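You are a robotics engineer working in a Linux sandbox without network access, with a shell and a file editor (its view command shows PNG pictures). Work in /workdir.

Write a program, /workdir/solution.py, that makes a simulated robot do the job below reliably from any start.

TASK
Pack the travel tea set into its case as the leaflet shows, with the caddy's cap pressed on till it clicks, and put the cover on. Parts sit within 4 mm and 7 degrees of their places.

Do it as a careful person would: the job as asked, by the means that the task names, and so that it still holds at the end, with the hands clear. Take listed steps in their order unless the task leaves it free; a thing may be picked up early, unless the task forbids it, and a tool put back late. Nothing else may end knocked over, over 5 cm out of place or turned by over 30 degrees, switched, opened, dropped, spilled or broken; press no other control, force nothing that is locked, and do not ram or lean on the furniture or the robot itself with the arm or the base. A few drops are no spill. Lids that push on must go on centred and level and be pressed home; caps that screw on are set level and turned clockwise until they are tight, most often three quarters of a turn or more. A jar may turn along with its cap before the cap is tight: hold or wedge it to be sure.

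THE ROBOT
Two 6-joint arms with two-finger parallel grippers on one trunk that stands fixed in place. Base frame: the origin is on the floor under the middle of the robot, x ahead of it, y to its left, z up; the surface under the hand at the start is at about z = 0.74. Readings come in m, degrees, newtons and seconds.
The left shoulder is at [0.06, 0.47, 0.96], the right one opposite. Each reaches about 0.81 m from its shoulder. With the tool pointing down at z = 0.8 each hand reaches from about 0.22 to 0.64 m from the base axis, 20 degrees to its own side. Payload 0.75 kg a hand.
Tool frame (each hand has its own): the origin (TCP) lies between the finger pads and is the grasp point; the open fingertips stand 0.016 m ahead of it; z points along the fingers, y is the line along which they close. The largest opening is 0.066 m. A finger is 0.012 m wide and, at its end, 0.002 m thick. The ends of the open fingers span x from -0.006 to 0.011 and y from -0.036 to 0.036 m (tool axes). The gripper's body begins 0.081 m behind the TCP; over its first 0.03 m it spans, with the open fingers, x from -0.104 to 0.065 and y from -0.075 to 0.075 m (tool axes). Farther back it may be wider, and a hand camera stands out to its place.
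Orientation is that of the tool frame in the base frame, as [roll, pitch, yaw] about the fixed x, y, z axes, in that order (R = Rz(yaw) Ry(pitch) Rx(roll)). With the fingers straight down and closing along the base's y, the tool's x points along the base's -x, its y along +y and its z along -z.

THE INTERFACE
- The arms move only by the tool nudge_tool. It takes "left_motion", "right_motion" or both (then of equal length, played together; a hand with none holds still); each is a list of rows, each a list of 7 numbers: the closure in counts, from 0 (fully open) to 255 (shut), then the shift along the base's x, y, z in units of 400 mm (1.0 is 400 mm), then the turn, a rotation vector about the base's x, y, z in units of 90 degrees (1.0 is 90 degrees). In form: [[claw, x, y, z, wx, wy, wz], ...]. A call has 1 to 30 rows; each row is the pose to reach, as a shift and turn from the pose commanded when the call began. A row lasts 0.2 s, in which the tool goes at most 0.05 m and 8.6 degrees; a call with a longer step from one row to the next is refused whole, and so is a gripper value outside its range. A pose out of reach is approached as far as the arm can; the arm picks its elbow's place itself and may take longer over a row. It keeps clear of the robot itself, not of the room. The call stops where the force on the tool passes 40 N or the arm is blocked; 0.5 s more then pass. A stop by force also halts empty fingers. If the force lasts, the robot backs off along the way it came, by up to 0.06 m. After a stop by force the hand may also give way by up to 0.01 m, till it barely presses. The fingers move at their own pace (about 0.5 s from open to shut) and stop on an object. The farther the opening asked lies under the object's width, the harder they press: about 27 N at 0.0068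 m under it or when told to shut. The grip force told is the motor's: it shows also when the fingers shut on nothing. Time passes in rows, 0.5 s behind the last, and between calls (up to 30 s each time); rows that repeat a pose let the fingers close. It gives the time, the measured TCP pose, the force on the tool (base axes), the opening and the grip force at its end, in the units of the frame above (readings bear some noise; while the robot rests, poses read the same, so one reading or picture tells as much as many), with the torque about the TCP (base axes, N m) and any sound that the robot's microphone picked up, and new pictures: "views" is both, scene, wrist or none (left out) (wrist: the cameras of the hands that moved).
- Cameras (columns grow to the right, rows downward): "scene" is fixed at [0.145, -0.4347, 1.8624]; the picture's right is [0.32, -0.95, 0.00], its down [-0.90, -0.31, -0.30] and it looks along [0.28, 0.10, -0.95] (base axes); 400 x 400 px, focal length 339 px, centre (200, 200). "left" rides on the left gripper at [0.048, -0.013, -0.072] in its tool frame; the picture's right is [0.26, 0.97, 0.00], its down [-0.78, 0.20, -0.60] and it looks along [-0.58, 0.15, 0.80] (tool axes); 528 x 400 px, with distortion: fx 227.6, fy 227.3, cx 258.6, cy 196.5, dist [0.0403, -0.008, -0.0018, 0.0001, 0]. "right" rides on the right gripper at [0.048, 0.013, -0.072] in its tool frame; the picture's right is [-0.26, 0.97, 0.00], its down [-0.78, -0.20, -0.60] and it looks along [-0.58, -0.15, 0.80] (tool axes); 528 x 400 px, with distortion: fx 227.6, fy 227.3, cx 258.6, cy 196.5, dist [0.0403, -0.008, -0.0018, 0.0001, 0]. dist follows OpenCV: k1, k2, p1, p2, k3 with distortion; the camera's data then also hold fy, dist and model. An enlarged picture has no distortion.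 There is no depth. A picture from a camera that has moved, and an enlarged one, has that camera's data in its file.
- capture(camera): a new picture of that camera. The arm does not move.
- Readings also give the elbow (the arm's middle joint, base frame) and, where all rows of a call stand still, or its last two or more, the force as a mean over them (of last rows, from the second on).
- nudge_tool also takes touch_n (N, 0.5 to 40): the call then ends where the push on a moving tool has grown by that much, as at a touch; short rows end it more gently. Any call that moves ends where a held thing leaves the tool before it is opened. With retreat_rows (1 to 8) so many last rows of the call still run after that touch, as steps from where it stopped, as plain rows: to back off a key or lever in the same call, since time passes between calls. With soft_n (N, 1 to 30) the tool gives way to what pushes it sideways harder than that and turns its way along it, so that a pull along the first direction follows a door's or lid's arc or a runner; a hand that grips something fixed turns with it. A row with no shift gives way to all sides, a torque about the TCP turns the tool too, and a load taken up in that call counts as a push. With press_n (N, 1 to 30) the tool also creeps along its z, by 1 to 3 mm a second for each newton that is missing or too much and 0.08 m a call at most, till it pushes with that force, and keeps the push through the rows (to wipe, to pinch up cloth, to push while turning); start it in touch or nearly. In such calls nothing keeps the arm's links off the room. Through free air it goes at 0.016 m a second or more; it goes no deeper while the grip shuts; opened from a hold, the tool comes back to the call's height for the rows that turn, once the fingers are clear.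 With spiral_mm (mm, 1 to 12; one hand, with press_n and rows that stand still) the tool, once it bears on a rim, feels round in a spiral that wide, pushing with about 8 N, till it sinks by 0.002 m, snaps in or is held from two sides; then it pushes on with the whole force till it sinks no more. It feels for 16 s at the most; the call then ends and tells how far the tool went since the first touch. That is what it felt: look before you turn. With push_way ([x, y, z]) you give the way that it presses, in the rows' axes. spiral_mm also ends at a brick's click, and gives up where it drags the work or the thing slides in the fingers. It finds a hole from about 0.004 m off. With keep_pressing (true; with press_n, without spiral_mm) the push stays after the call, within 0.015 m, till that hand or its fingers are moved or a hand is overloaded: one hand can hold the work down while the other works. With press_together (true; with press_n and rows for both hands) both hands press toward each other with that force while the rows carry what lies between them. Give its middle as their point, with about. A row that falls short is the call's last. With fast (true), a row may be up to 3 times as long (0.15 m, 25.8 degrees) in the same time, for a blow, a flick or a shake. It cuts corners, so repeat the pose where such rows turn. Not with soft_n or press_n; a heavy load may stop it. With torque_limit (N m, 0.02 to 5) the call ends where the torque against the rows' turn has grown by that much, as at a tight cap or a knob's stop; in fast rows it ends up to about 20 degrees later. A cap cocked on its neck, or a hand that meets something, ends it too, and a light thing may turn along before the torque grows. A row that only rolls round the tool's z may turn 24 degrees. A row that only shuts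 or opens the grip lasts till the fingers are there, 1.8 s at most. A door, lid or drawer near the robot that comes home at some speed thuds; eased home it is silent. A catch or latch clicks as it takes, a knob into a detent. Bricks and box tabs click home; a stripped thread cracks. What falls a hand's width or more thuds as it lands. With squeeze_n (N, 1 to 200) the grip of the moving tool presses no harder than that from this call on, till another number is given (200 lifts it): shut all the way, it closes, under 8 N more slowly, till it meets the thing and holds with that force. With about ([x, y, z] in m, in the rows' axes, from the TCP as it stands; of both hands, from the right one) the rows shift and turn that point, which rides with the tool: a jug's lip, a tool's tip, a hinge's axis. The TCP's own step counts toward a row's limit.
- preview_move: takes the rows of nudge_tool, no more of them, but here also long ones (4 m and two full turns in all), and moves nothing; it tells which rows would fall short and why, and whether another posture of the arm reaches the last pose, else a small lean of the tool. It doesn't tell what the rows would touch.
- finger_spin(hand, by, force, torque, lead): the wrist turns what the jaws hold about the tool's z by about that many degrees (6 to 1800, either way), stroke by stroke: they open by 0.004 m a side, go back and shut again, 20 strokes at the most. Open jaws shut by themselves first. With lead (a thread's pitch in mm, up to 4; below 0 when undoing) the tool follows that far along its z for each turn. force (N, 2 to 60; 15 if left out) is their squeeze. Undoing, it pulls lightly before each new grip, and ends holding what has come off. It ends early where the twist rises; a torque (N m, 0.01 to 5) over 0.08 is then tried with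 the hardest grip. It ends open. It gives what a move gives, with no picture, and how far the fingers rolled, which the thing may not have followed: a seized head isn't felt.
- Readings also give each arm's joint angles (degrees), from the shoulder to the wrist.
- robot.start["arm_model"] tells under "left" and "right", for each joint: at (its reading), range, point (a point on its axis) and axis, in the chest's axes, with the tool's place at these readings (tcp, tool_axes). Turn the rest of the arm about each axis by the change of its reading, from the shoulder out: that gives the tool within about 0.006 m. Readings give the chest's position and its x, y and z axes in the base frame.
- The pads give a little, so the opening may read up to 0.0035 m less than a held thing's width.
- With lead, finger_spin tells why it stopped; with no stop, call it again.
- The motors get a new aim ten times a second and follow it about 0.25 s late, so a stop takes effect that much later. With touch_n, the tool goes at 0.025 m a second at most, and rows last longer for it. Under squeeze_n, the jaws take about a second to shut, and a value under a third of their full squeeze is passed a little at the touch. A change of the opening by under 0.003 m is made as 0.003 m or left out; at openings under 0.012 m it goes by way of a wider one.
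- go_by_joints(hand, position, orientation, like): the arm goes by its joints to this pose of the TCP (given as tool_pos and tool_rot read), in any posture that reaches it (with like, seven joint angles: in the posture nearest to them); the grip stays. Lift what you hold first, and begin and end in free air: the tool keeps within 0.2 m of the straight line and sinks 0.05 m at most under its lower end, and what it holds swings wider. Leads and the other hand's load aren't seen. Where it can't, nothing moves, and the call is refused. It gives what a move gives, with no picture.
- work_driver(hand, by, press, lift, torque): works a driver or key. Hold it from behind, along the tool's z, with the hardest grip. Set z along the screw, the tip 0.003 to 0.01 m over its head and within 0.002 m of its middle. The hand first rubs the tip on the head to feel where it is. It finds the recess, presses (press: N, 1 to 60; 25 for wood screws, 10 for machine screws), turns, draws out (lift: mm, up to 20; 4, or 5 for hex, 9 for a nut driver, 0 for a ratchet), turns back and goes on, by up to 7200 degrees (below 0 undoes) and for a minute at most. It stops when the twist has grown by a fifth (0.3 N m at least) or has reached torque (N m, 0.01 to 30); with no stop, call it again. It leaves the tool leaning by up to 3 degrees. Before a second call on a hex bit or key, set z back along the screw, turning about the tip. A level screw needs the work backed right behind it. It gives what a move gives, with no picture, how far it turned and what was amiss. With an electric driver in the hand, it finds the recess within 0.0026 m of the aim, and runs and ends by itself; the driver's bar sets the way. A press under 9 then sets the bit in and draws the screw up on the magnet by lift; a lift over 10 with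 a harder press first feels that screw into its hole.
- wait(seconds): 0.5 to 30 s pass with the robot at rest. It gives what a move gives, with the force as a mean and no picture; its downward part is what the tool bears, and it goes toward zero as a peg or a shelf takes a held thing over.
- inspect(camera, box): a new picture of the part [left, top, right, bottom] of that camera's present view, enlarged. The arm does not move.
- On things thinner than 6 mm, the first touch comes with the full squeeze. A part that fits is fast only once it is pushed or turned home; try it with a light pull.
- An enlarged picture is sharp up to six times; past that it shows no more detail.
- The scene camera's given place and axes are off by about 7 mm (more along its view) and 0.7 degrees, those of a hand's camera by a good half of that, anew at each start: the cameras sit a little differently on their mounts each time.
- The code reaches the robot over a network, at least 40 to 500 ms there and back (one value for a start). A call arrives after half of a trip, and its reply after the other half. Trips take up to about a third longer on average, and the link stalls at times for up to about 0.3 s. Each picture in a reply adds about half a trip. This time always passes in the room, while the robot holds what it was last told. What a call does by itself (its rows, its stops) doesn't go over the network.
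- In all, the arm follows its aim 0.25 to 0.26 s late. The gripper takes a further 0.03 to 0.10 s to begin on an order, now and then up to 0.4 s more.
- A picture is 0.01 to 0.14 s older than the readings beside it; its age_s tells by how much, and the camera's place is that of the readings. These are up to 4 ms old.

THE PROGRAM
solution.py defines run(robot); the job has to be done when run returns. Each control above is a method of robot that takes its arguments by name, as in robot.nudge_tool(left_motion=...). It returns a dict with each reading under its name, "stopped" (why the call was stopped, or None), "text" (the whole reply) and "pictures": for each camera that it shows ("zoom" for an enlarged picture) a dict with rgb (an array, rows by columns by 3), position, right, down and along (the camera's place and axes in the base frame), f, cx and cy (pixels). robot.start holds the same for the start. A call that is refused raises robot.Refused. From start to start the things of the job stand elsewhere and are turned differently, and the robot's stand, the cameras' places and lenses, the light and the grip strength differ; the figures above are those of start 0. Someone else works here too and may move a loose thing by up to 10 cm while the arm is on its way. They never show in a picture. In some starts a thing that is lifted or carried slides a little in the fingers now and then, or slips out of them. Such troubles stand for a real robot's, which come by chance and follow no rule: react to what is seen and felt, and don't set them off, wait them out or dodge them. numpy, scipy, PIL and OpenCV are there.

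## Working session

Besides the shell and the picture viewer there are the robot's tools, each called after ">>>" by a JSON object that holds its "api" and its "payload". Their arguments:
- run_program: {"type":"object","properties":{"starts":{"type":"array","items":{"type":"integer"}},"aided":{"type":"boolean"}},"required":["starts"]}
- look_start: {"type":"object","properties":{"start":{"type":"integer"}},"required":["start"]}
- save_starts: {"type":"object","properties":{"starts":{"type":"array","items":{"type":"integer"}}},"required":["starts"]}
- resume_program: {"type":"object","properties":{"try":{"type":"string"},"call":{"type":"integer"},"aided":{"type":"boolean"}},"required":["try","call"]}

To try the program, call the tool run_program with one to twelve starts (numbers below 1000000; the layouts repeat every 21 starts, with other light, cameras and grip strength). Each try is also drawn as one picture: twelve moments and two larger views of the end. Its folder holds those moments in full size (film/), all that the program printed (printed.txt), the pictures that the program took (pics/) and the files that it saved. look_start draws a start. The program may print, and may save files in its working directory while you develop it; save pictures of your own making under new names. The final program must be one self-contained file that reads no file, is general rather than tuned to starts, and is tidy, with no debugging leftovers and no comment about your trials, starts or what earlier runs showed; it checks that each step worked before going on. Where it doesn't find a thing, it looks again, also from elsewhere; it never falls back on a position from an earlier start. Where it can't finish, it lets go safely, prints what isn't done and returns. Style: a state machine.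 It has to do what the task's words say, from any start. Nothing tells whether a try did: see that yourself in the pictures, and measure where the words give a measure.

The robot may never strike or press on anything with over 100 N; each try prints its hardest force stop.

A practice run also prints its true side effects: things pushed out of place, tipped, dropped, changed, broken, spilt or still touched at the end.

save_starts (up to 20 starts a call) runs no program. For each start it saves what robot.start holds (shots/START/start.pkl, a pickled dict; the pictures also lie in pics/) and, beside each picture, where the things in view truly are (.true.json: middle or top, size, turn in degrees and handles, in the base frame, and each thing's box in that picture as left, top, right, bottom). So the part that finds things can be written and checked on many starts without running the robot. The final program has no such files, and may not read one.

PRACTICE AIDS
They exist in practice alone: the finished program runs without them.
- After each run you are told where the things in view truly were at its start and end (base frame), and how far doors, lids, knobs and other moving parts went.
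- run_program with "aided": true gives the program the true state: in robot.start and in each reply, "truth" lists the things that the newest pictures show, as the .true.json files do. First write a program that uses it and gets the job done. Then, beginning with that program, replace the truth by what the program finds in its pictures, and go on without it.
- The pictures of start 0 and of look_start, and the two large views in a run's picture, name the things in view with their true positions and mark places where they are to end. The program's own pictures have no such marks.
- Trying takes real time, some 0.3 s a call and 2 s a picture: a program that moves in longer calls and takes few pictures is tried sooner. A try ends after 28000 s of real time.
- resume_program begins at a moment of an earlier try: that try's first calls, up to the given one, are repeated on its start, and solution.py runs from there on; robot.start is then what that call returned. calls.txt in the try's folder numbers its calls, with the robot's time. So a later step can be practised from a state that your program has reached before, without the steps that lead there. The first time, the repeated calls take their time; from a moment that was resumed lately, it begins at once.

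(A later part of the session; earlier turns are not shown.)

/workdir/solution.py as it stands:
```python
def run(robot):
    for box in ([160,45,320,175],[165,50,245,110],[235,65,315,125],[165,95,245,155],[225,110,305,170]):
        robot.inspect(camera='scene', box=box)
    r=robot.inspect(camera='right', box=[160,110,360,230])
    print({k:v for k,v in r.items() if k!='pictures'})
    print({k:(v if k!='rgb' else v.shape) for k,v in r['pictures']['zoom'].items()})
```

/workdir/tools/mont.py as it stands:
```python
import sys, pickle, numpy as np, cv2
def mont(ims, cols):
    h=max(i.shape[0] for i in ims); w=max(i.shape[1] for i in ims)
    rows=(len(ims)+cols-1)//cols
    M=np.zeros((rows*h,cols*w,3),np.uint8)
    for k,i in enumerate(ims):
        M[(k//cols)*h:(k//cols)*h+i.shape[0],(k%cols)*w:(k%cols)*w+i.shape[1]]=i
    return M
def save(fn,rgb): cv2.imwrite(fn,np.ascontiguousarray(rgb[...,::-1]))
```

>>> {"api": "run_program", "payload": {"starts": [0]}}

```text
start 0: the program ran to its end; ended at 3 s after 6 calls; force stops 0; side effects: none; picture: runs/004_start0/film.png
truly, at the start (base frame, m): fitted tea case middle [0.482, -0.362, 0.753], turned -105.0 degrees; clay brewing pot middle [0.676, 0.064, 0.763], turned 24.0 degrees; sharing pitcher middle [0.581, 0.1, 0.778], turned -126.0 degrees; sealed travel caddy middle [0.598, -0.131, 0.779], turned 46.0 degrees; tasting cup middle [0.433, -0.103, 0.765], turned 92.0 degrees; tasting cup middle [0.42, 0.062, 0.765], turned -90.0 degrees; tasting cup middle [0.313, -0.139, 0.765], turned -67.0 degrees; tasting cup middle [0.42, -0.03, 0.765], turned -90.0 degrees; steel infuser middle [0.5, -0.122, 0.766], turned -90.0 degrees; clay pot lid middle [0.5, 0.062, 0.761], turned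 -90.0 degrees; bamboo tea scoop middle [0.323, 0.012, 0.755], turned -25.0 degrees; bamboo case cover middle [0.473, -0.697, 0.8], turned 178.0 degrees; travel caddy cap middle [0.497, -0.012, 0.756], turned -4.0 degrees; tea ware board middle [0.46, -0.03, 0.744], turned -90.0 degrees; checked towel middle [0.394, 0.3, 0.762], its own corners [[0.302, 0.399, 0.771], [0.302, 0.193, 0.774], [0.489, 0.206, 0.746], [0.5, 0.417, 0.746]], 36% lying open; bamboo washing basket middle [0.5, 0.3, 0.777], turned -90.0 degrees
truly, at the end (base frame, m): fitted tea case middle [0.482, -0.362, 0.753], turned -105.0 degrees; clay brewing pot middle [0.676, 0.064, 0.763], turned 24.0 degrees; sharing pitcher middle [0.581, 0.1, 0.778], turned -126.0 degrees; sealed travel caddy middle [0.598, -0.131, 0.779], turned 46.0 degrees; tasting cup middle [0.433, -0.103, 0.765], turned 92.0 degrees; tasting cup middle [0.42, 0.062, 0.765], turned -90.0 degrees; tasting cup middle [0.313, -0.139, 0.765], turned -67.0 degrees; tasting cup middle [0.42, -0.03, 0.765], turned -90.0 degrees; steel infuser middle [0.5, -0.122, 0.766], turned -90.0 degrees; clay pot lid middle [0.5, 0.062, 0.761], turned -90.0 degrees; bamboo tea scoop middle [0.323, 0.012, 0.755], turned -25.0 degrees; bamboo case cover middle [0.473, -0.697, 0.8], turned 178.0 degrees; travel caddy cap middle [0.497, -0.012, 0.756], turned -4.0 degrees; tea ware board middle [0.46, -0.03, 0.744], turned -90.0 degrees; checked towel middle [0.394, 0.3, 0.762], its own corners [[0.302, 0.399, 0.771], [0.302, 0.193, 0.774], [0.489, 0.206, 0.746], [0.5, 0.417, 0.746]], 36% lying open; bamboo washing basket middle [0.5, 0.3, 0.777], turned -90.0 degrees
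{'stopped': None, 'text': '2.66 times; it has an f, cx and cy of its own', '2.66 times; it has an f, cx and cy of its own': ''}
{'position': array([ 0.2868, -0.315 ,  1.1153]), 'right': array([ 0.2519,  0.9676, -0.0155]), 'down': array([ 0.7862, -0.1952,  0.5863]), 'along': array([ 0.5643, -0.1598, -0.8099]), 'f': 605.4, 'cx': 260.3, 'cy': 269.2, 'age_s': 0.047, 'rgb': (399, 528, 3)}
```

```bash
cd /workdir; ls -R runs/004_start0; cat runs/004_start0/calls.txt; python3 -c "
import sys,glob; sys.path.insert(0,'tools')
from mont import *
ims=[cv2.imread(f)[...,::-1] for f in sorted(glob.glob('runs/004_start0/pics/*zoom*.png'))]
print([i.shape for i in ims])
save('out/m1.png',mont(ims,3))
"
```

```text
runs/004_start0:
calls.txt
film
film.png
pics
printed.txt
solution.py

runs/004_start0/film:
00_0s.png
01_0s.png
02_0s.png
03_0s.png
04_0s.png
05_0s.png
06_3s.png
07_3s.png
08_3s.png
09_3s.png
10_3s.png
11_3s.png

runs/004_start0/pics:
000_left.json
000_left.png
000_right.json
000_right.png
000_scene.json
000_scene.png
001_zoom.json
001_zoom.png
002_zoom.json
002_zoom.png
003_zoom.json
003_zoom.png
004_zoom.json
004_zoom.png
005_zoom.json
005_zoom.png
006_zoom.json
006_zoom.png
1 0.2 s inspect
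2 0.7 s inspect
3 1.2 s inspect
4 1.6 s inspect
5 2.1 s inspect
6 2.6 s inspect
[(400, 400, 3), (400, 400, 3), (400, 400, 3), (400, 400, 3), (400, 400, 3), (399, 528, 3)]
```

View /workdir/out/m1.png

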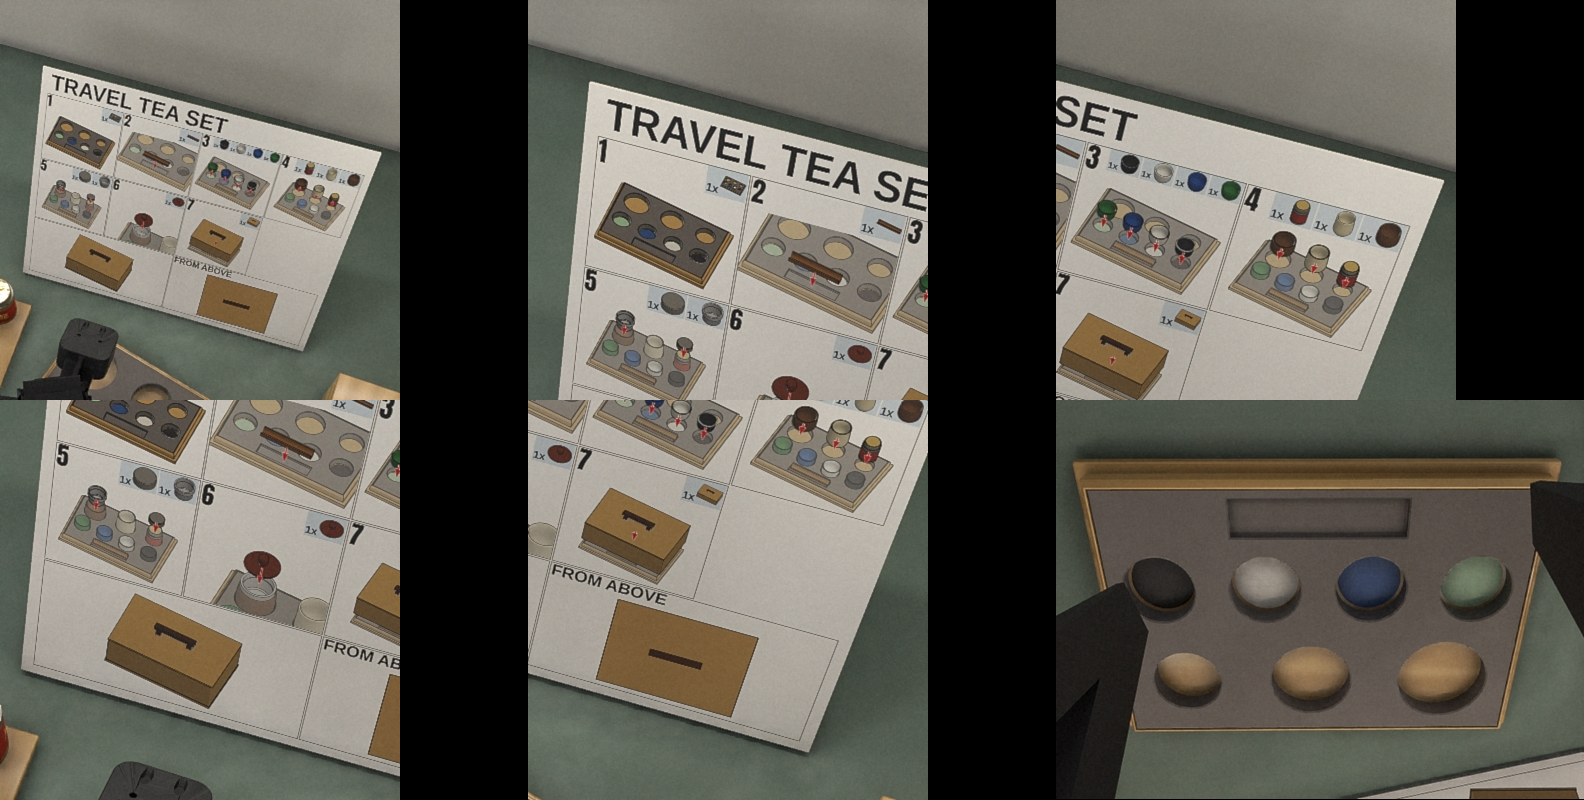

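View /workdir/runs/004_start0/film.png

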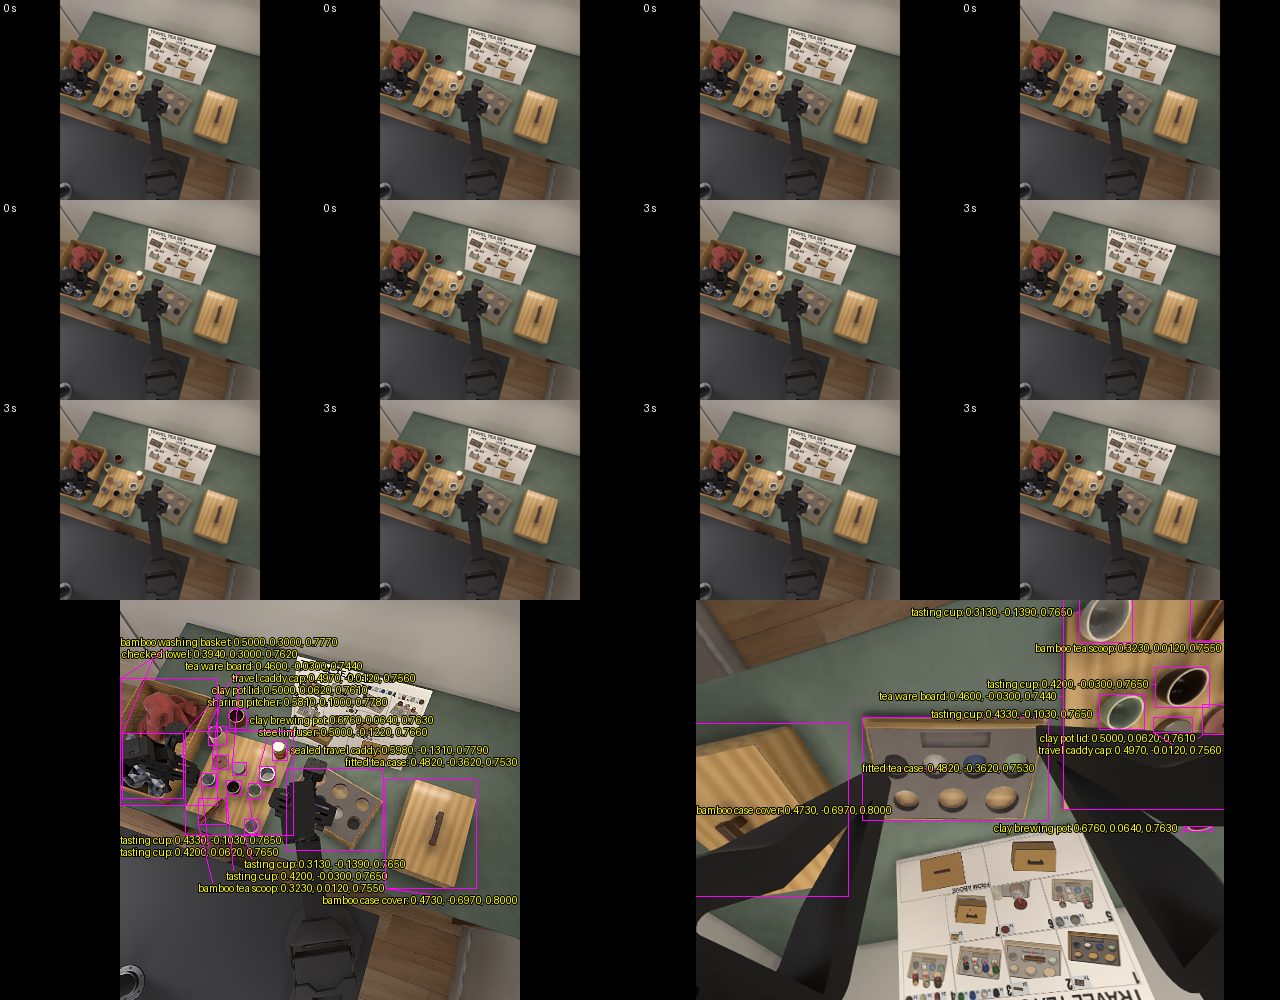

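```bash
cd /workdir; mkdir -p exp; cat > exp/base.py <<'E'
import numpy as np, pickle, time
from scipy.spatial.transform import Rotation as Rot
SH={'left':np.array([.06,.47,.96]),'right':np.array([.06,-.47,.96])}
def rpy(a): return Rot.from_euler('xyz',a,degrees=True).as_matrix()
def tool_R(az,tilt=0.,roll=0.):
    """az: heading of the fingers' lean (deg), tilt from straight down, roll about tool z"""
    D=np.diag([-1.,1,-1])
    return (Rot.from_euler('z',az,degrees=True)*Rot.from_euler('y',-tilt,degrees=True)).as_matrix()@D@Rot.from_euler('z',roll,degrees=True).as_matrix()
def azim(h,p): return np.degrees(np.arctan2(p[1]-SH[h][1],p[0]-SH[h][0]))
class Bot:
    def __init__(s,robot):
        s.r=robot; s.last=dict(robot.start); s.log=[]
        s.cmd={h:s.pose(h) for h in SH}; s.claw={h:0 for h in SH}
    def pose(s,h): return np.array(s.last[h+'_tool_pos']),rpy(s.last[h+'_tool_rot'])
    def call(s,name,tag='',**k):
        o=getattr(s.r,name)(**k); s.last.update(o)
        s.log.append(dict(name=name,tag=tag,args=k,out=o,state={a:b for a,b in s.last.items() if a not in('pictures','text','truth')},cmd=dict(s.cmd)))
        return o
    def go(s,h,p=None,R=None,claw=None,step=.03,hold=2,tag='',**k):
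        p0,R0=s.cmd[h]
        p=p0 if p is None else np.array(p,float); R=R0 if R is None else R
        if claw is not None: s.claw[h]=claw
        d=p-p0; w=Rot.from_matrix(R@R0.T).as_rotvec(degrees=True)
        n=int(max(1,np.ceil(np.linalg.norm(d)/step),np.ceil(np.linalg.norm(w)/8)))
        if n+hold>30:
            s.go(h,p0+d/2,Rot.from_rotvec(w/2,degrees=True).as_matrix()@R0,step=step,hold=0); return s.go(h,p,R,step=step,hold=hold,tag=tag,**k)
        rows=[[s.claw[h],*(d*min(1,(i+1)/n)/.4),*(w*min(1,(i+1)/n)/90)] for i in range(n+hold)]
        rows=[[float(v) for v in r] for r in rows]
        s.cmd[h]=(p,R)
        o=s.call('nudge_tool',tag=tag,**{h+'_motion':rows},**k)
        q,Q=s.pose(h)
        print(tag,h,'cmd',np.round(p,4),'err mm',np.round((q-p)*1e3,1),'deg',np.round(Rot.from_matrix(Q@R.T).as_rotvec(degrees=True),1),'F',o.get(h+'_contact_force'),'w',o.get(h+'_grip_width'),o.get(h+'_grasp_force'),o['stopped'])
        return o
    def save(s): pickle.dump(s.log,open('log.pkl','wb'))
E
cat exp/base.py - > solution.py <<'E'
def run(robot):
    b=Bot(robot)
    o=b.go('right',[.40,-.16,.95],tool_R(0),views='both',tag='a'); print(o['text']); print(o.keys())
    b.go('left',[.40,.2,.95],tool_R(0),views='wrist',tag='b')
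    b.go('right',[.46,-.16,.86],tool_R(0),views='wrist',tag='c')
    b.go('right',[.46,-.16,.86],tool_R(60),views='wrist',tag='d')
    b.go('right',[.52,-.2,.95],tool_R(0,20),views='wrist',tag='leaf')
    for box in ([130,100,290,220],[250,100,410,220],[130,200,290,320],[250,200,410,320]): b.call('inspect',camera='right',box=box)
    b.go('right',[.40,-.4,1.0],tool_R(0),views='wrist',tag='e')
    b.go('left',[.42,.245,.85],tool_R(-30),views='wrist',tag='f')
    b.go('left',[.52,.2,.86],tool_R(-30),views='wrist',tag='g')
    b.go('left',[.56,.12,.87],tool_R(-35,20),views='wrist',tag='h')
    b.go('left',[.33,.2,.86],tool_R(-45),views='wrist',tag='i')
    b.go('left',[.28,.05,.83],tool_R(-60),views='wrist',tag='j')
    b.go('left',claw=255,views='wrist',tag='k')
    b.go('left',claw=128,views='both',tag='l')
    b.save()
E
```

```text
(no output)
```

>>> {"api": "run_program", "payload": {"starts": [14], "aided": true}}

```text
start 14: the program ran to its end; ended at 33 s after 17 calls; force stops 0; side effects: none; picture: runs/005_start14/film.png
truly, at the start (base frame, m): fitted tea case middle [0.462, -0.147, 0.753], turned -167.0 degrees; clay brewing pot middle [0.625, 0.172, 0.769], turned 120.0 degrees; sharing pitcher middle [0.597, 0.264, 0.778], turned -53.0 degrees; sealed travel caddy middle [0.579, 0.069, 0.779], turned -87.0 degrees; tasting cup middle [0.419, 0.062, 0.765], turned -87.0 degrees; tasting cup middle [0.411, 0.245, 0.765], turned -87.0 degrees; tasting cup middle [0.274, 0.046, 0.76], turned -88.0 degrees; tasting cup middle [0.425, 0.169, 0.765], turned -5.0 degrees; steel infuser middle [0.499, 0.065, 0.766], turned -87.0 degrees; clay pot lid middle [0.491, 0.249, 0.761], turned -87.0 degrees; bamboo tea scoop middle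 [0.333, 0.2, 0.755], turned -87.0 degrees; bamboo case cover middle [0.523, -0.518, 0.8], turned -162.0 degrees; travel caddy cap middle [0.495, 0.157, 0.756], turned -87.0 degrees; tea ware board middle [0.455, 0.155, 0.744], turned -87.0 degrees
truly, at the end (base frame, m): fitted tea case middle [0.462, -0.147, 0.753], turned -167.0 degrees; clay brewing pot middle [0.625, 0.172, 0.769], turned 120.0 degrees; sharing pitcher middle [0.597, 0.264, 0.778], turned -53.0 degrees; sealed travel caddy middle [0.579, 0.069, 0.779], turned -87.0 degrees; tasting cup middle [0.419, 0.062, 0.765], turned -87.0 degrees; tasting cup middle [0.411, 0.245, 0.765], turned -87.0 degrees; tasting cup middle [0.274, 0.046, 0.76], turned -88.0 degrees; tasting cup middle [0.425, 0.169, 0.765], turned -5.0 degrees; steel infuser middle [0.499, 0.065, 0.766], turned -87.0 degrees; clay pot lid middle [0.491, 0.249, 0.761], turned -87.0 degrees; bamboo tea scoop middle [0.333, 0.2, 0.755], turned -87.0 degrees; bamboo case cover middle [0.523, -0.518, 0.8], turned -162.0 degrees; travel caddy cap middle [0.495, 0.157, 0.756], turned -87.0 degrees; tea ware board middle [0.455, 0.155, 0.744], turned -87.0 degrees
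e: [0.04, 0.1, 0.0]
left_grip_width: 0.0661
left_grasp_force: 0.2
left_joint angles: [59.9, 11.8, 0.0, 71.2, 0.0, 98.2, 59.6]
left_elbow: [0.1199, 0.3671, 1.2419]
right_tool_pos: [0.3984, -0.1602, 0.9549]
right_tool_rot: [179.4, 0.4, -180.0]
right_contact_force: [2.0, 1.9, 4.0]
right_mean force: [1.36, 1.42, 3.57]
right_wrist_torque: [-0.01, 0.21, 0.04]
right_grip_width: 0.0661
right_grasp_force: 0.0
right_joint angles: [42.4, 21.0, 0.0, 81.3, 0.2, 77.0, 42.3]
right_elbow: [0.1799, -0.3601, 1.2192]
right joints allow a turn about the tool's z of: [130.0, -210.0]
chest position: [-0.0, -0.0, 0.96]
chest axes: [[1.0, 0.0, 0.0], [0.0, 1.0, 0.0], [0.0, 0.0, 1.0]]
dict_keys(['stopped', 'text', 'clock', 'left_tool_pos', 'left_tool_rot', 'left_contact_force', 'left_mean force', 'left_wrist_torque', 'left_grip_width', 'left_grasp_force', 'left_joint angles', 'left_elbow', 'right_tool_pos', 'right_tool_rot', 'right_contact_force', 'right_mean force', 'right_wrist_torque', 'right_grip_width', 'right_grasp_force', 'right_joint angles', 'right_elbow', "right joints allow a turn about the tool's z of", 'chest position', 'chest axes', 'truth', 'pictures'])
b left cmd [0.4  0.2  0.95] err mm [-1.   0.5  4.4] deg [-0.4 -0.2  0.1] F [-0.6, -0.1, 3.0] w 0.0661 0.1 None
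c right cmd [ 0.46 -0.16  0.86] err mm [-6.7 -1.  -0.6] deg [ 0.   0.2 -0.1] F [-8.8, -6.2, 1.5] w 0.0661 0.1 None
d right cmd [ 0.46 -0.16  0.86] err mm [-5.3 -1.2 -0.6] deg [ 0.5  1.4 -0. ] F [-9.1, -6.3, 0.7] w 0.0661 0.0 None
leaf right cmd [ 0.52 -0.2   0.95] err mm [ -5.2  -0.7 -15. ] deg [-0.6  1.5  0.6] F [4.2, 3.0, -3.2] w 0.0661 0.0 None
e right cmd [ 0.4 -0.4  1. ] err mm [0.8 1.1 0.9] deg [0.9 0.1 0.2] F [10.4, 2.3, -0.1] w 0.0661 0.1 None
f left cmd [0.42  0.245 0.85 ] err mm [-1.3  0.7  5.6] deg [-0.7  0.5  0.3] F [1.1, -2.2, 3.2] w 0.0661 0.1 None
g left cmd [0.52 0.2  0.86] err mm [-8.   1.3 -1.7] deg [-0.5  1.2  0. ] F [-14.4, 6.7, -0.3] w 0.0661 0.0 None
h left cmd [0.56 0.12 0.87] err mm [-4.2  5.4 -4.7] deg [-0.1  1.4  0.1] F [-9.9, 8.1, 1.2] w 0.0661 0.1 None
i left cmd [0.33 0.2  0.86] err mm [-0.4  3.6 -1.9] deg [-0.1  1.2  0.2] F [7.1, -7.1, -2.1] w 0.0661 0.1 None
j left cmd [0.28 0.05 0.83] err mm [-3.4  5.9  0.5] deg [0.2 1.4 0. ] F [-4.9, 10.2, 0.7] w 0.0661 0.0 None
k left cmd [0.28 0.05 0.83] err mm [-3.   5.5  0.6] deg [ 0.2  1.4 -0.1] F [-2.8, 7.1, 1.4] w 0.0 26.0 None
l left cmd [0.28 0.05 0.83] err mm [-2.9  5.3  0.6] deg [ 0.1  1.4 -0.1] F [-3.0, 6.7, 1.7] w 0.0329 0.2 None
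```

```bash
cd /workdir; ls runs/005_start14 runs/005_start14/pics | tr '\n' ' '; cat > tools/show.py <<'E'
import sys,glob; sys.path.insert(0,'/workdir/tools')
from mont import *
import os
run=sys.argv[1]; cols=int(sys.argv[2]); ids=sys.argv[3:]
fs=[]
for i in ids:
    if '-' in i:
        a,b=i.split('-')
        for k in range(int(a),int(b)+1): fs+=sorted(glob.glob(f'/workdir/runs/{run}*/pics/{k:03d}_*.png'))
    else: fs+=sorted(glob.glob(f'/workdir/runs/{run}*/pics/{int(i):03d}_*.png'))
ims=[]
for f in fs:
    im=cv2.imread(f)[...,::-1].copy(); cv2.putText(im,os.path.basename(f)[:-4],(5,im.shape[0]-8),0,0.6,(255,255,0),2); ims.append(im)
save('/workdir/out/m1.png',mont(ims,cols))
E
python3 tools/show.py 005 3 2-10; cp out/m1.png out/m2.png; python3 tools/show.py 005 3 11-17
```

```text
runs/005_start14: calls.txt film film.png log.pkl pics printed.txt solution.py  runs/005_start14/pics: 000_left.json 000_left.png 000_right.json 000_right.png 000_scene.json 000_scene.png 001_right.json 001_right.png 001_scene.json 001_scene.png 002_left.json 002_left.png 003_right.json 003_right.png 004_right.json 004_right.png 006_right.json 006_right.png 007_zoom.json 007_zoom.png 008_zoom.json 008_zoom.png 009_zoom.json 009_zoom.png 010_zoom.json 010_zoom.png 011_right.json 011_right.png 013_left.json 013_left.png 014_left.json 014_left.png 015_left.json 015_left.png 017_left.json 017_left.png 018_left.json 018_left.png 020_left.json 020_left.png 021_left.json 021_left.png 021_scene.json 021_scene.png 
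```

View /workdir/out/m2.png

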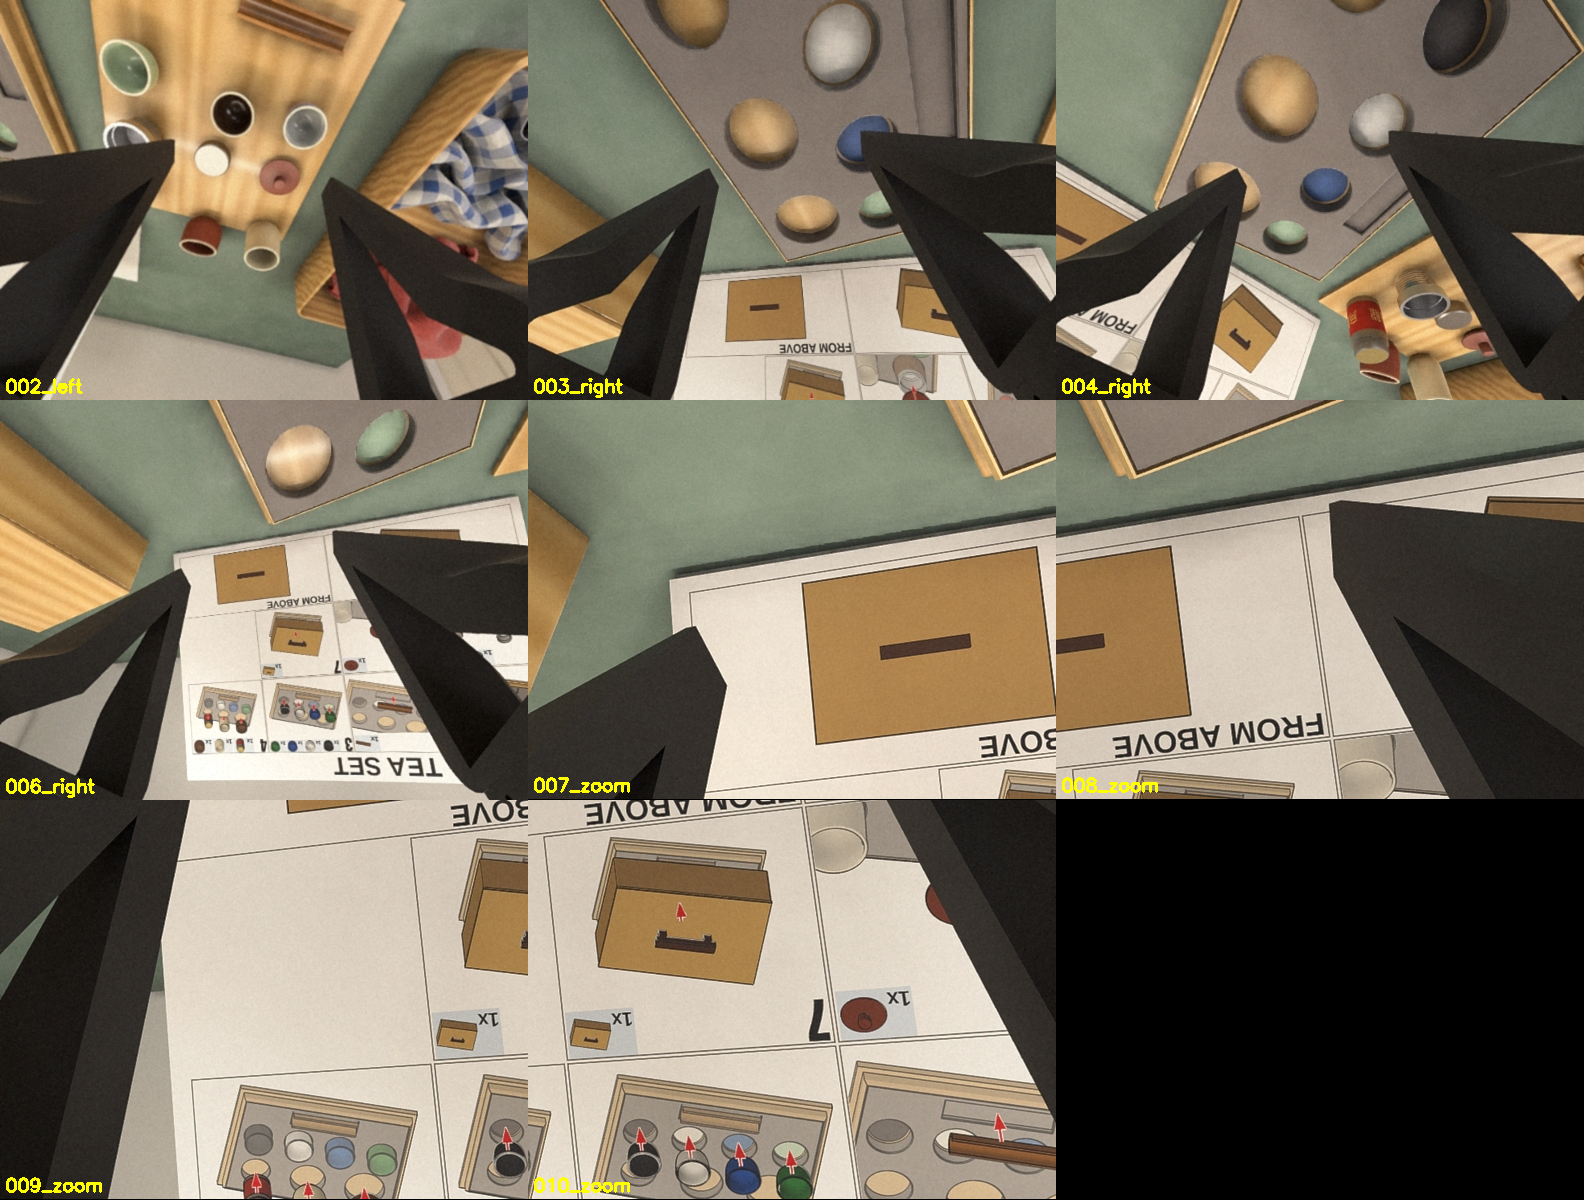

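View /workdir/out/m1.png

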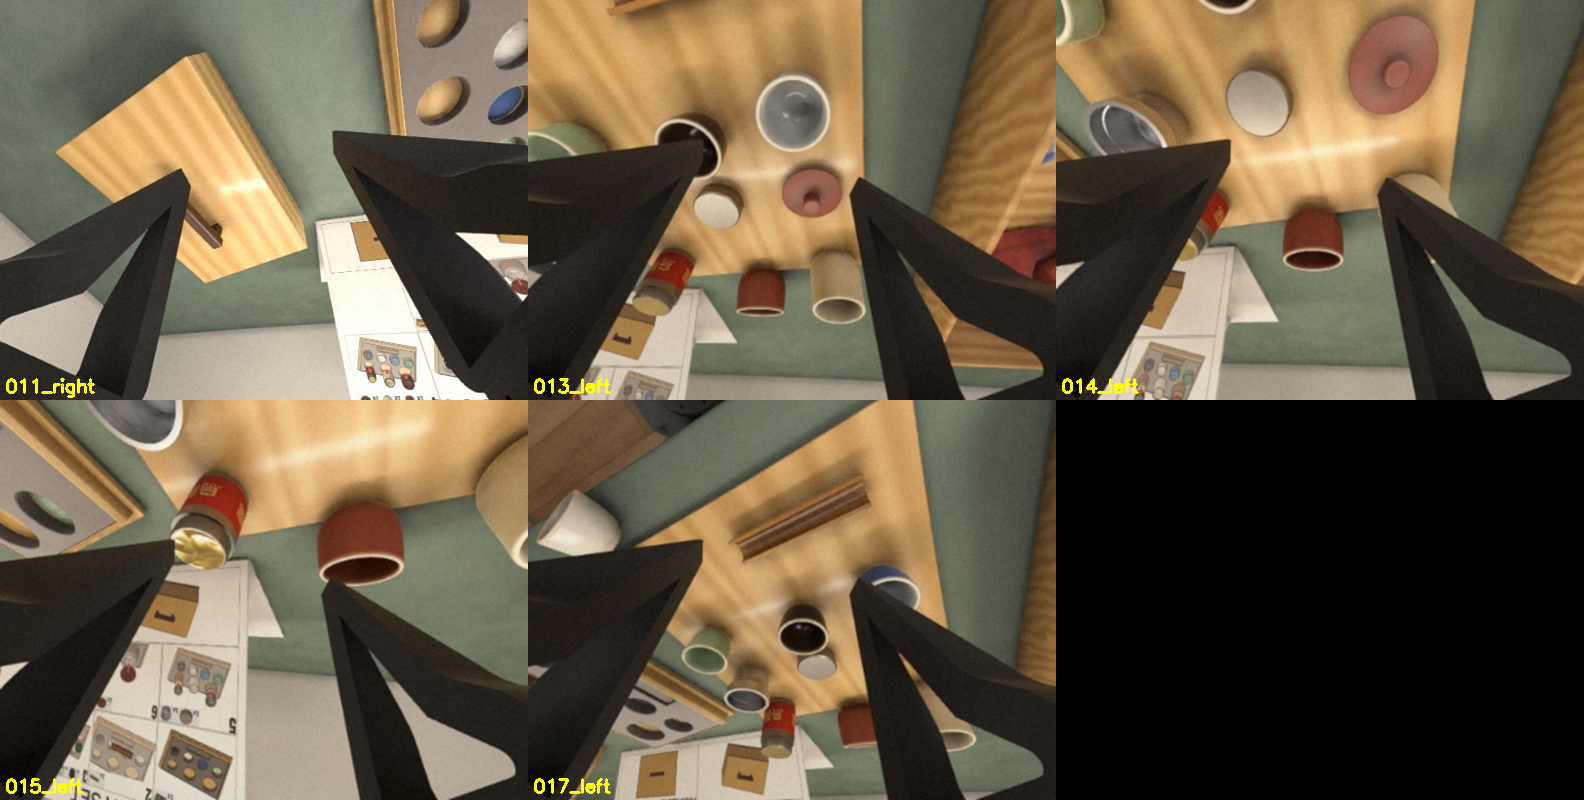

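```bash
cd /workdir; cat >> exp/base.py <<'E'
def proj(pic,P):
    d=np.array(P)-pic['position']; z=d@pic['along']
    return np.array([pic['cx']+pic['f']*(d@pic['right'])/z,pic['cy']+pic['f']*(d@pic['down'])/z]),z
def zoom_at(b,cam,pic,P,half,tag=''):
    (u,v),z=proj(pic,P); r=half/z*pic['f']; H,W=pic['rgb'].shape[:2]
    box=[max(0,u-r*W/H),max(0,v-r),min(W,u+r*W/H),min(H,v+r)]
    return b.call('inspect',camera=cam,box=[int(x) for x in box],tag=tag)
E
cat exp/base.py - > solution.py <<'E'
def run(robot):
    b=Bot(robot)
    T=robot.start['truth']
    b.go('left',[.25,.42,1.05],tool_R(0))
    o=b.go('right',[.25,-.45,1.05],tool_R(0),views='scene')
    sc=o['pictures']['scene']
    for t in o['truth']:
        if 'size' in t: zoom_at(b,'scene',sc,t['centre'],max(t['size'])*.62,tag=t['name']); print(len(b.log),t['name'])
    o=b.go('right',[.40,-.16,.96],tool_R(0,-25),views='wrist')
    for box in ([100,0,430,250],[160,0,330,130],[260,0,430,130]): b.call('inspect',camera='right',box=box)
    b.go('right',[.40,-.42,1.0],tool_R(0,0))
    o=b.go('right',[.38,-.48,.88],tool_R(0,20),views='wrist')
    b.save()
E
```

```text
(no output)
```

>>> {"api": "run_program", "payload": {"starts": [14], "aided": true}}

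```text
start 14: the program ran to its end; ended at 23 s after 22 calls; force stops 0; side effects: none; picture: runs/006_start14/film.png
truly, at the start (base frame, m): fitted tea case middle [0.462, -0.147, 0.753], turned -167.0 degrees; clay brewing pot middle [0.625, 0.172, 0.769], turned 120.0 degrees; sharing pitcher middle [0.597, 0.264, 0.778], turned -53.0 degrees; sealed travel caddy middle [0.579, 0.069, 0.779], turned -87.0 degrees; tasting cup middle [0.419, 0.062, 0.765], turned -87.0 degrees; tasting cup middle [0.411, 0.245, 0.765], turned -87.0 degrees; tasting cup middle [0.274, 0.046, 0.76], turned -88.0 degrees; tasting cup middle [0.425, 0.169, 0.765], turned -5.0 degrees; steel infuser middle [0.499, 0.065, 0.766], turned -87.0 degrees; clay pot lid middle [0.491, 0.249, 0.761], turned -87.0 degrees; bamboo tea scoop middle [0.333, 0.2, 0.755], turned -87.0 degrees; bamboo case cover middle [0.523, -0.518, 0.8], turned -162.0 degrees; travel caddy cap middle [0.495, 0.157, 0.756], turned -87.0 degrees; tea ware board middle [0.455, 0.155, 0.744], turned -87.0 degrees
truly, at the end (base frame, m): fitted tea case middle [0.462, -0.147, 0.753], turned -167.0 degrees; clay brewing pot middle [0.625, 0.172, 0.769], turned 120.0 degrees; sharing pitcher middle [0.597, 0.264, 0.778], turned -53.0 degrees; sealed travel caddy middle [0.579, 0.069, 0.779], turned -87.0 degrees; tasting cup middle [0.419, 0.062, 0.765], turned -87.0 degrees; tasting cup middle [0.411, 0.245, 0.765], turned -87.0 degrees; tasting cup middle [0.274, 0.046, 0.76], turned -88.0 degrees; tasting cup middle [0.425, 0.169, 0.765], turned -5.0 degrees; steel infuser middle [0.499, 0.065, 0.766], turned -87.0 degrees; clay pot lid middle [0.491, 0.249, 0.761], turned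 -87.0 degrees; bamboo tea scoop middle [0.333, 0.2, 0.755], turned -87.0 degrees; bamboo case cover middle [0.523, -0.518, 0.8], turned -162.0 degrees; travel caddy cap middle [0.495, 0.157, 0.756], turned -87.0 degrees; checked towel middle [0.394, 0.5, 0.762], its own corners [[0.302, 0.599, 0.771], [0.302, 0.393, 0.774], [0.489, 0.406, 0.746], [0.5, 0.617, 0.746]], 36% lying open; bamboo washing basket middle [0.5, 0.5, 0.777], turned -90.0 degrees
 left cmd [0.25 0.42 1.05] err mm [-1.1 -1.5  4.8] deg [-0.9  0.  -0.1] F [5.9, -1.9, 5.1] w 0.0661 0.0 None
 right cmd [ 0.25 -0.45  1.05] err mm [0.9 1.2 6.8] deg [ 0.6 -0.3 -0.1] F [6.6, 1.7, 3.7] w 0.0661 0.0 None
3 fitted tea case
4 clay brewing pot
5 sharing pitcher
6 sealed travel caddy
7 tasting cup
8 tasting cup
9 tasting cup
10 tasting cup
11 steel infuser
12 clay pot lid
13 bamboo tea scoop
14 bamboo case cover
15 travel caddy cap
16 bamboo washing basket
 right cmd [ 0.4  -0.16  0.96] err mm [-2.9 -4.5 -0.6] deg [-0.   0.  -0.2] F [-12.6, -10.3, -2.6] w 0.0661 0.0 None
 right cmd [ 0.4  -0.42  1.  ] err mm [-0.3  0.6  0.6] deg [ 1.   0.7 -0.2] F [10.0, 2.5, 1.6] w 0.0661 0.0 None
 right cmd [ 0.38 -0.48  0.88] err mm [-2.7  1.3  5.2] deg [0.9 0.  0.4] F [3.3, 0.7, 1.9] w 0.0661 0.1 None
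```

```bash
cd /workdir; python3 tools/show.py 006 4 3-15; cp out/m1.png out/m2.png; python3 tools/show.py 006 3 17-23
```

```text
(no output)
```

View /workdir/out/m2.png

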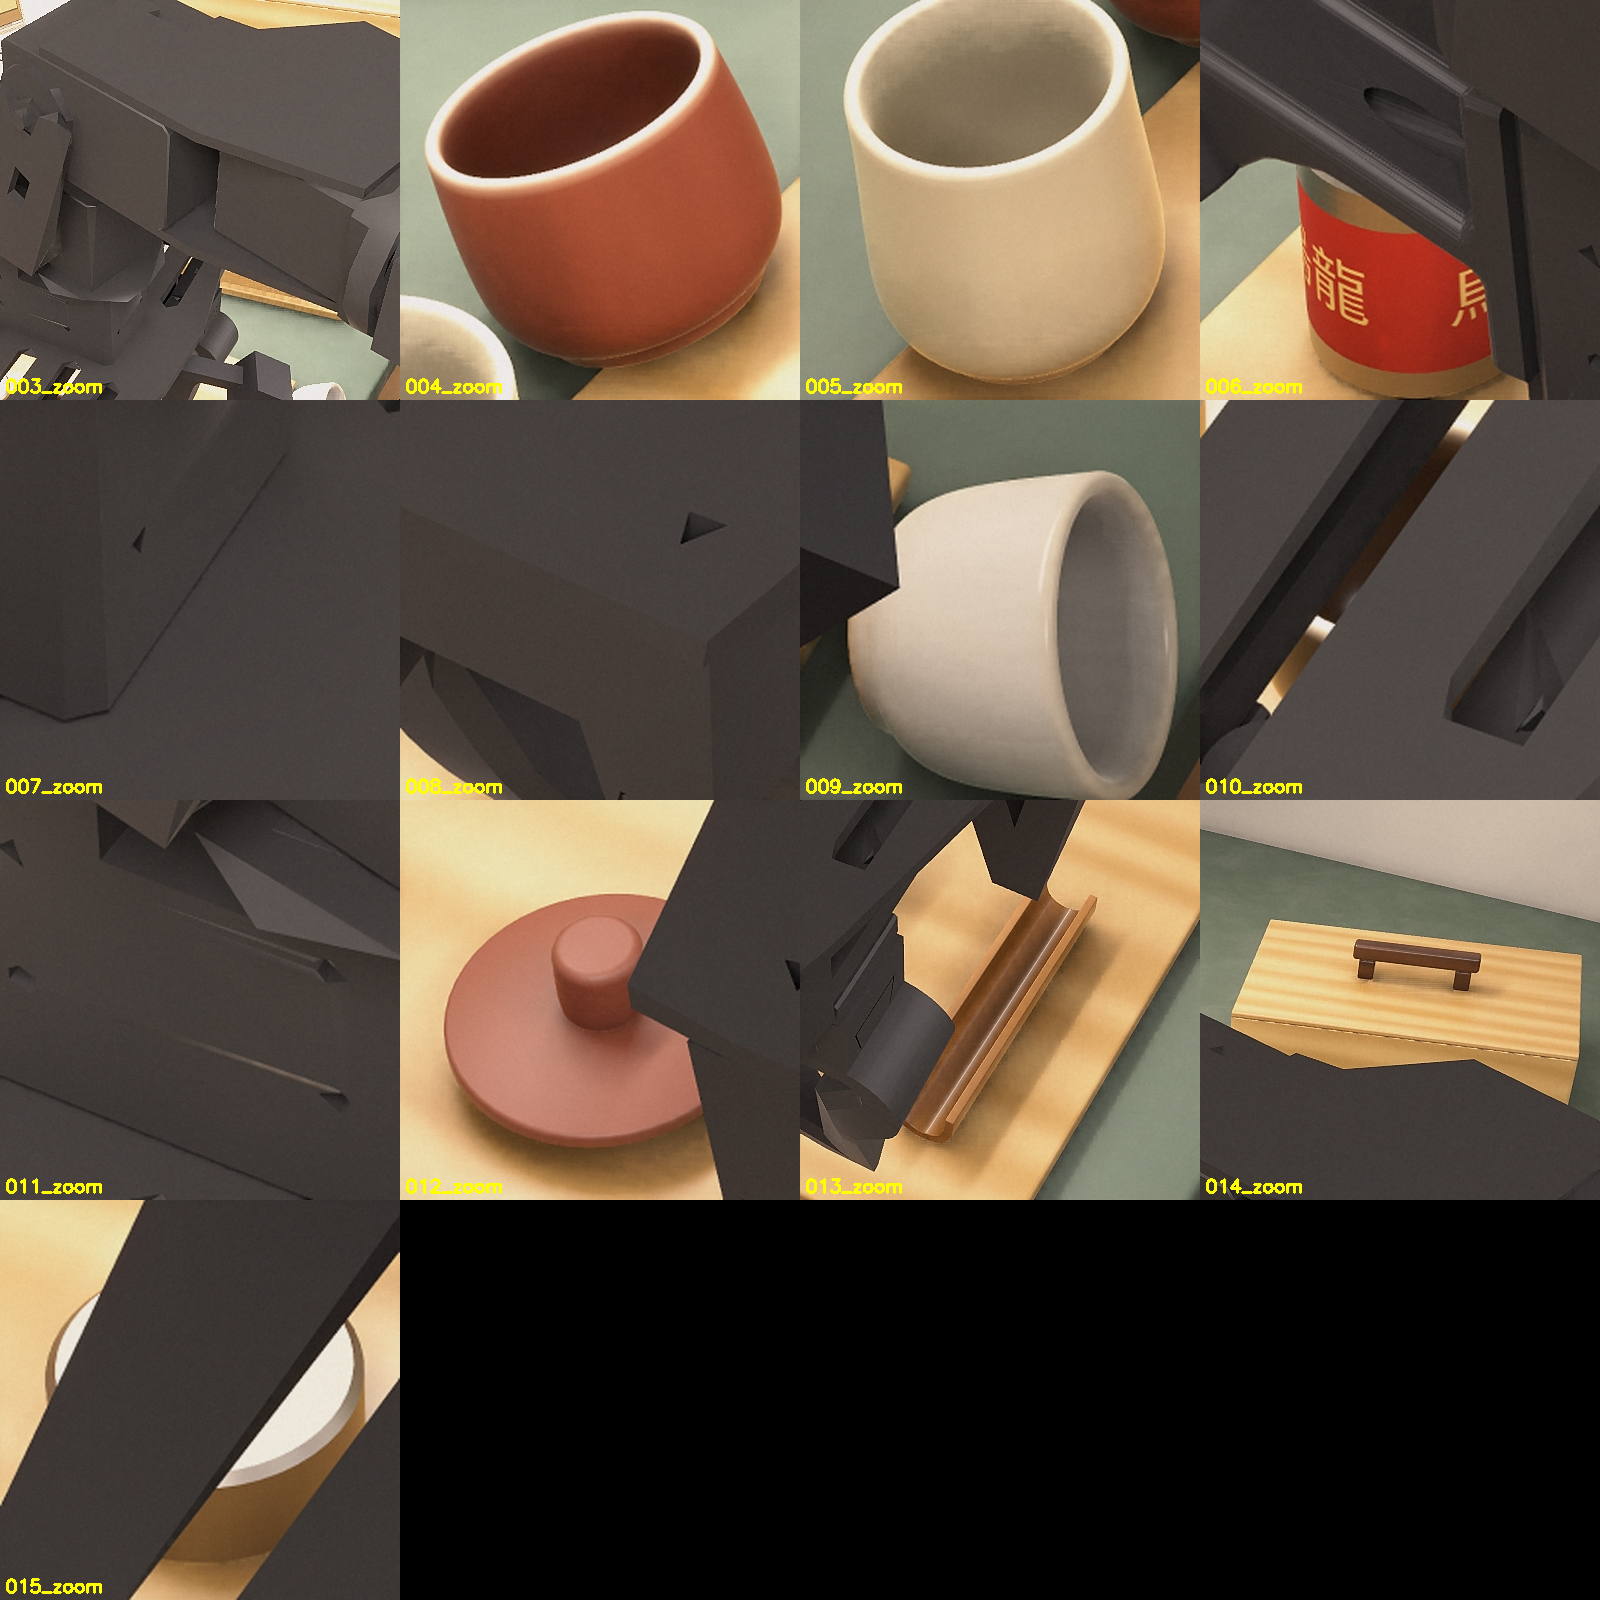

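View /workdir/out/m1.png

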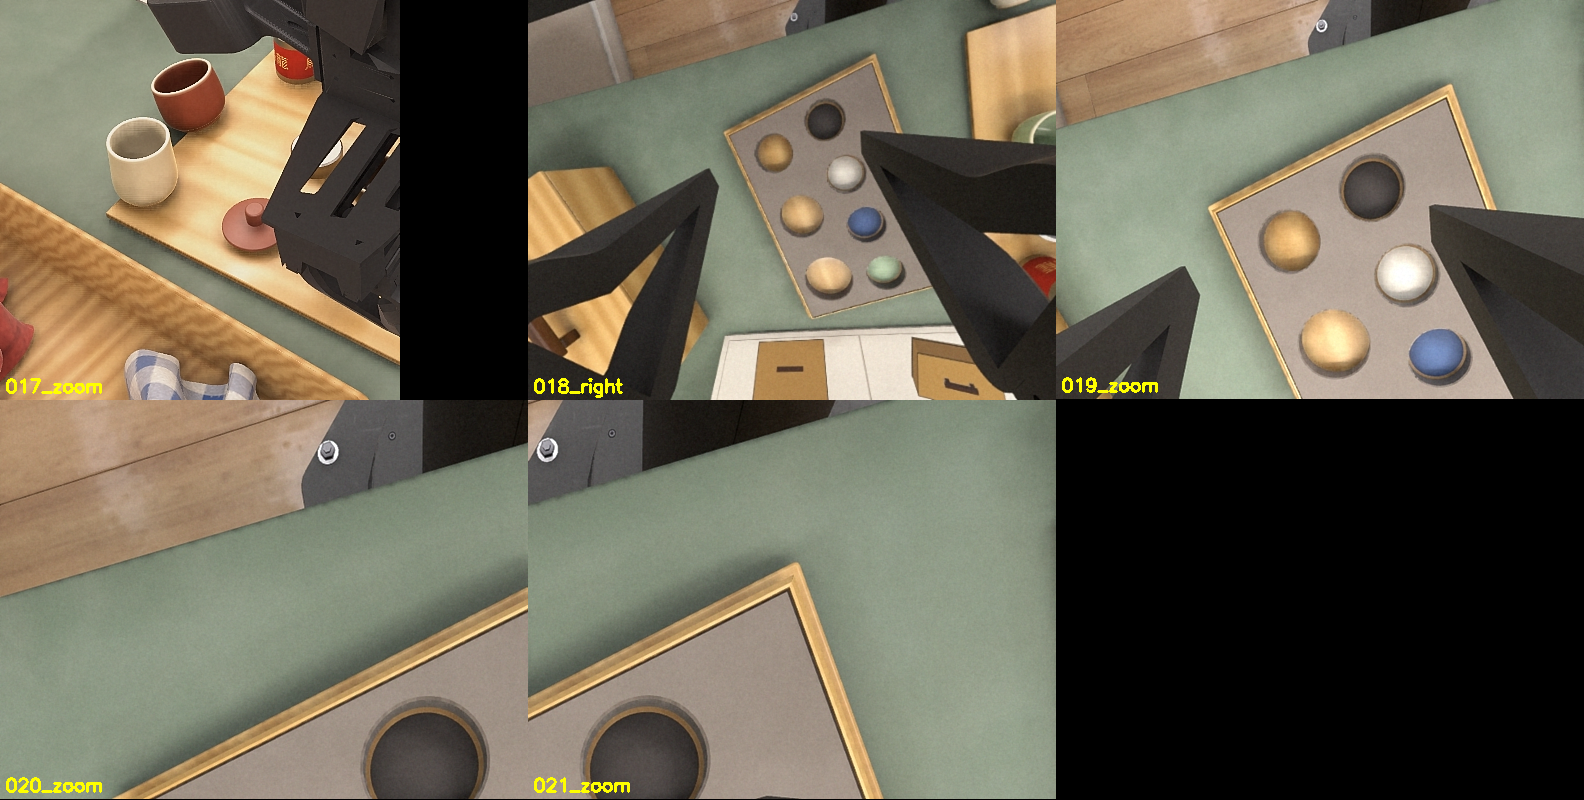

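```bash
cd /workdir; cat exp/base.py - > solution.py <<'E'
def polar(h,az,r,z): return SH[h]*[1,1,0]+[r*np.cos(np.radians(az)),r*np.sin(np.radians(az)),z]
def run(robot):
    b=Bot(robot)
    b.go('left',polar('left',0,.3,1.0),tool_R(0))
    b.go('left',polar('left',45,.3,1.0),tool_R(45))
    b.go('right',polar('right',0,.3,1.0),tool_R(0))
    o=b.go('right',polar('right',-45,.3,1.0),tool_R(-45),views='scene')
    sc=o['pictures']['scene']
    for t in o['truth']:
        if 'size' in t and 'basket' not in t['name']: zoom_at(b,'scene',sc,t['centre'],max(t['size'])*.66,tag=t['name'])
    t=[t for t in o['truth'] if 'fitted' in t['name']][0]
    a=np.radians(t['yaw']); X=np.array([np.cos(a),np.sin(a),0]); Y=np.array([-np.sin(a),np.cos(a),0])
    for i in(-1,1):
        for j in (-1,1): zoom_at(b,'scene',sc,t['centre']+X*i*.14+Y*j*.095,.035,tag='corner')
    b.save()
E
```

```text
(no output)
```

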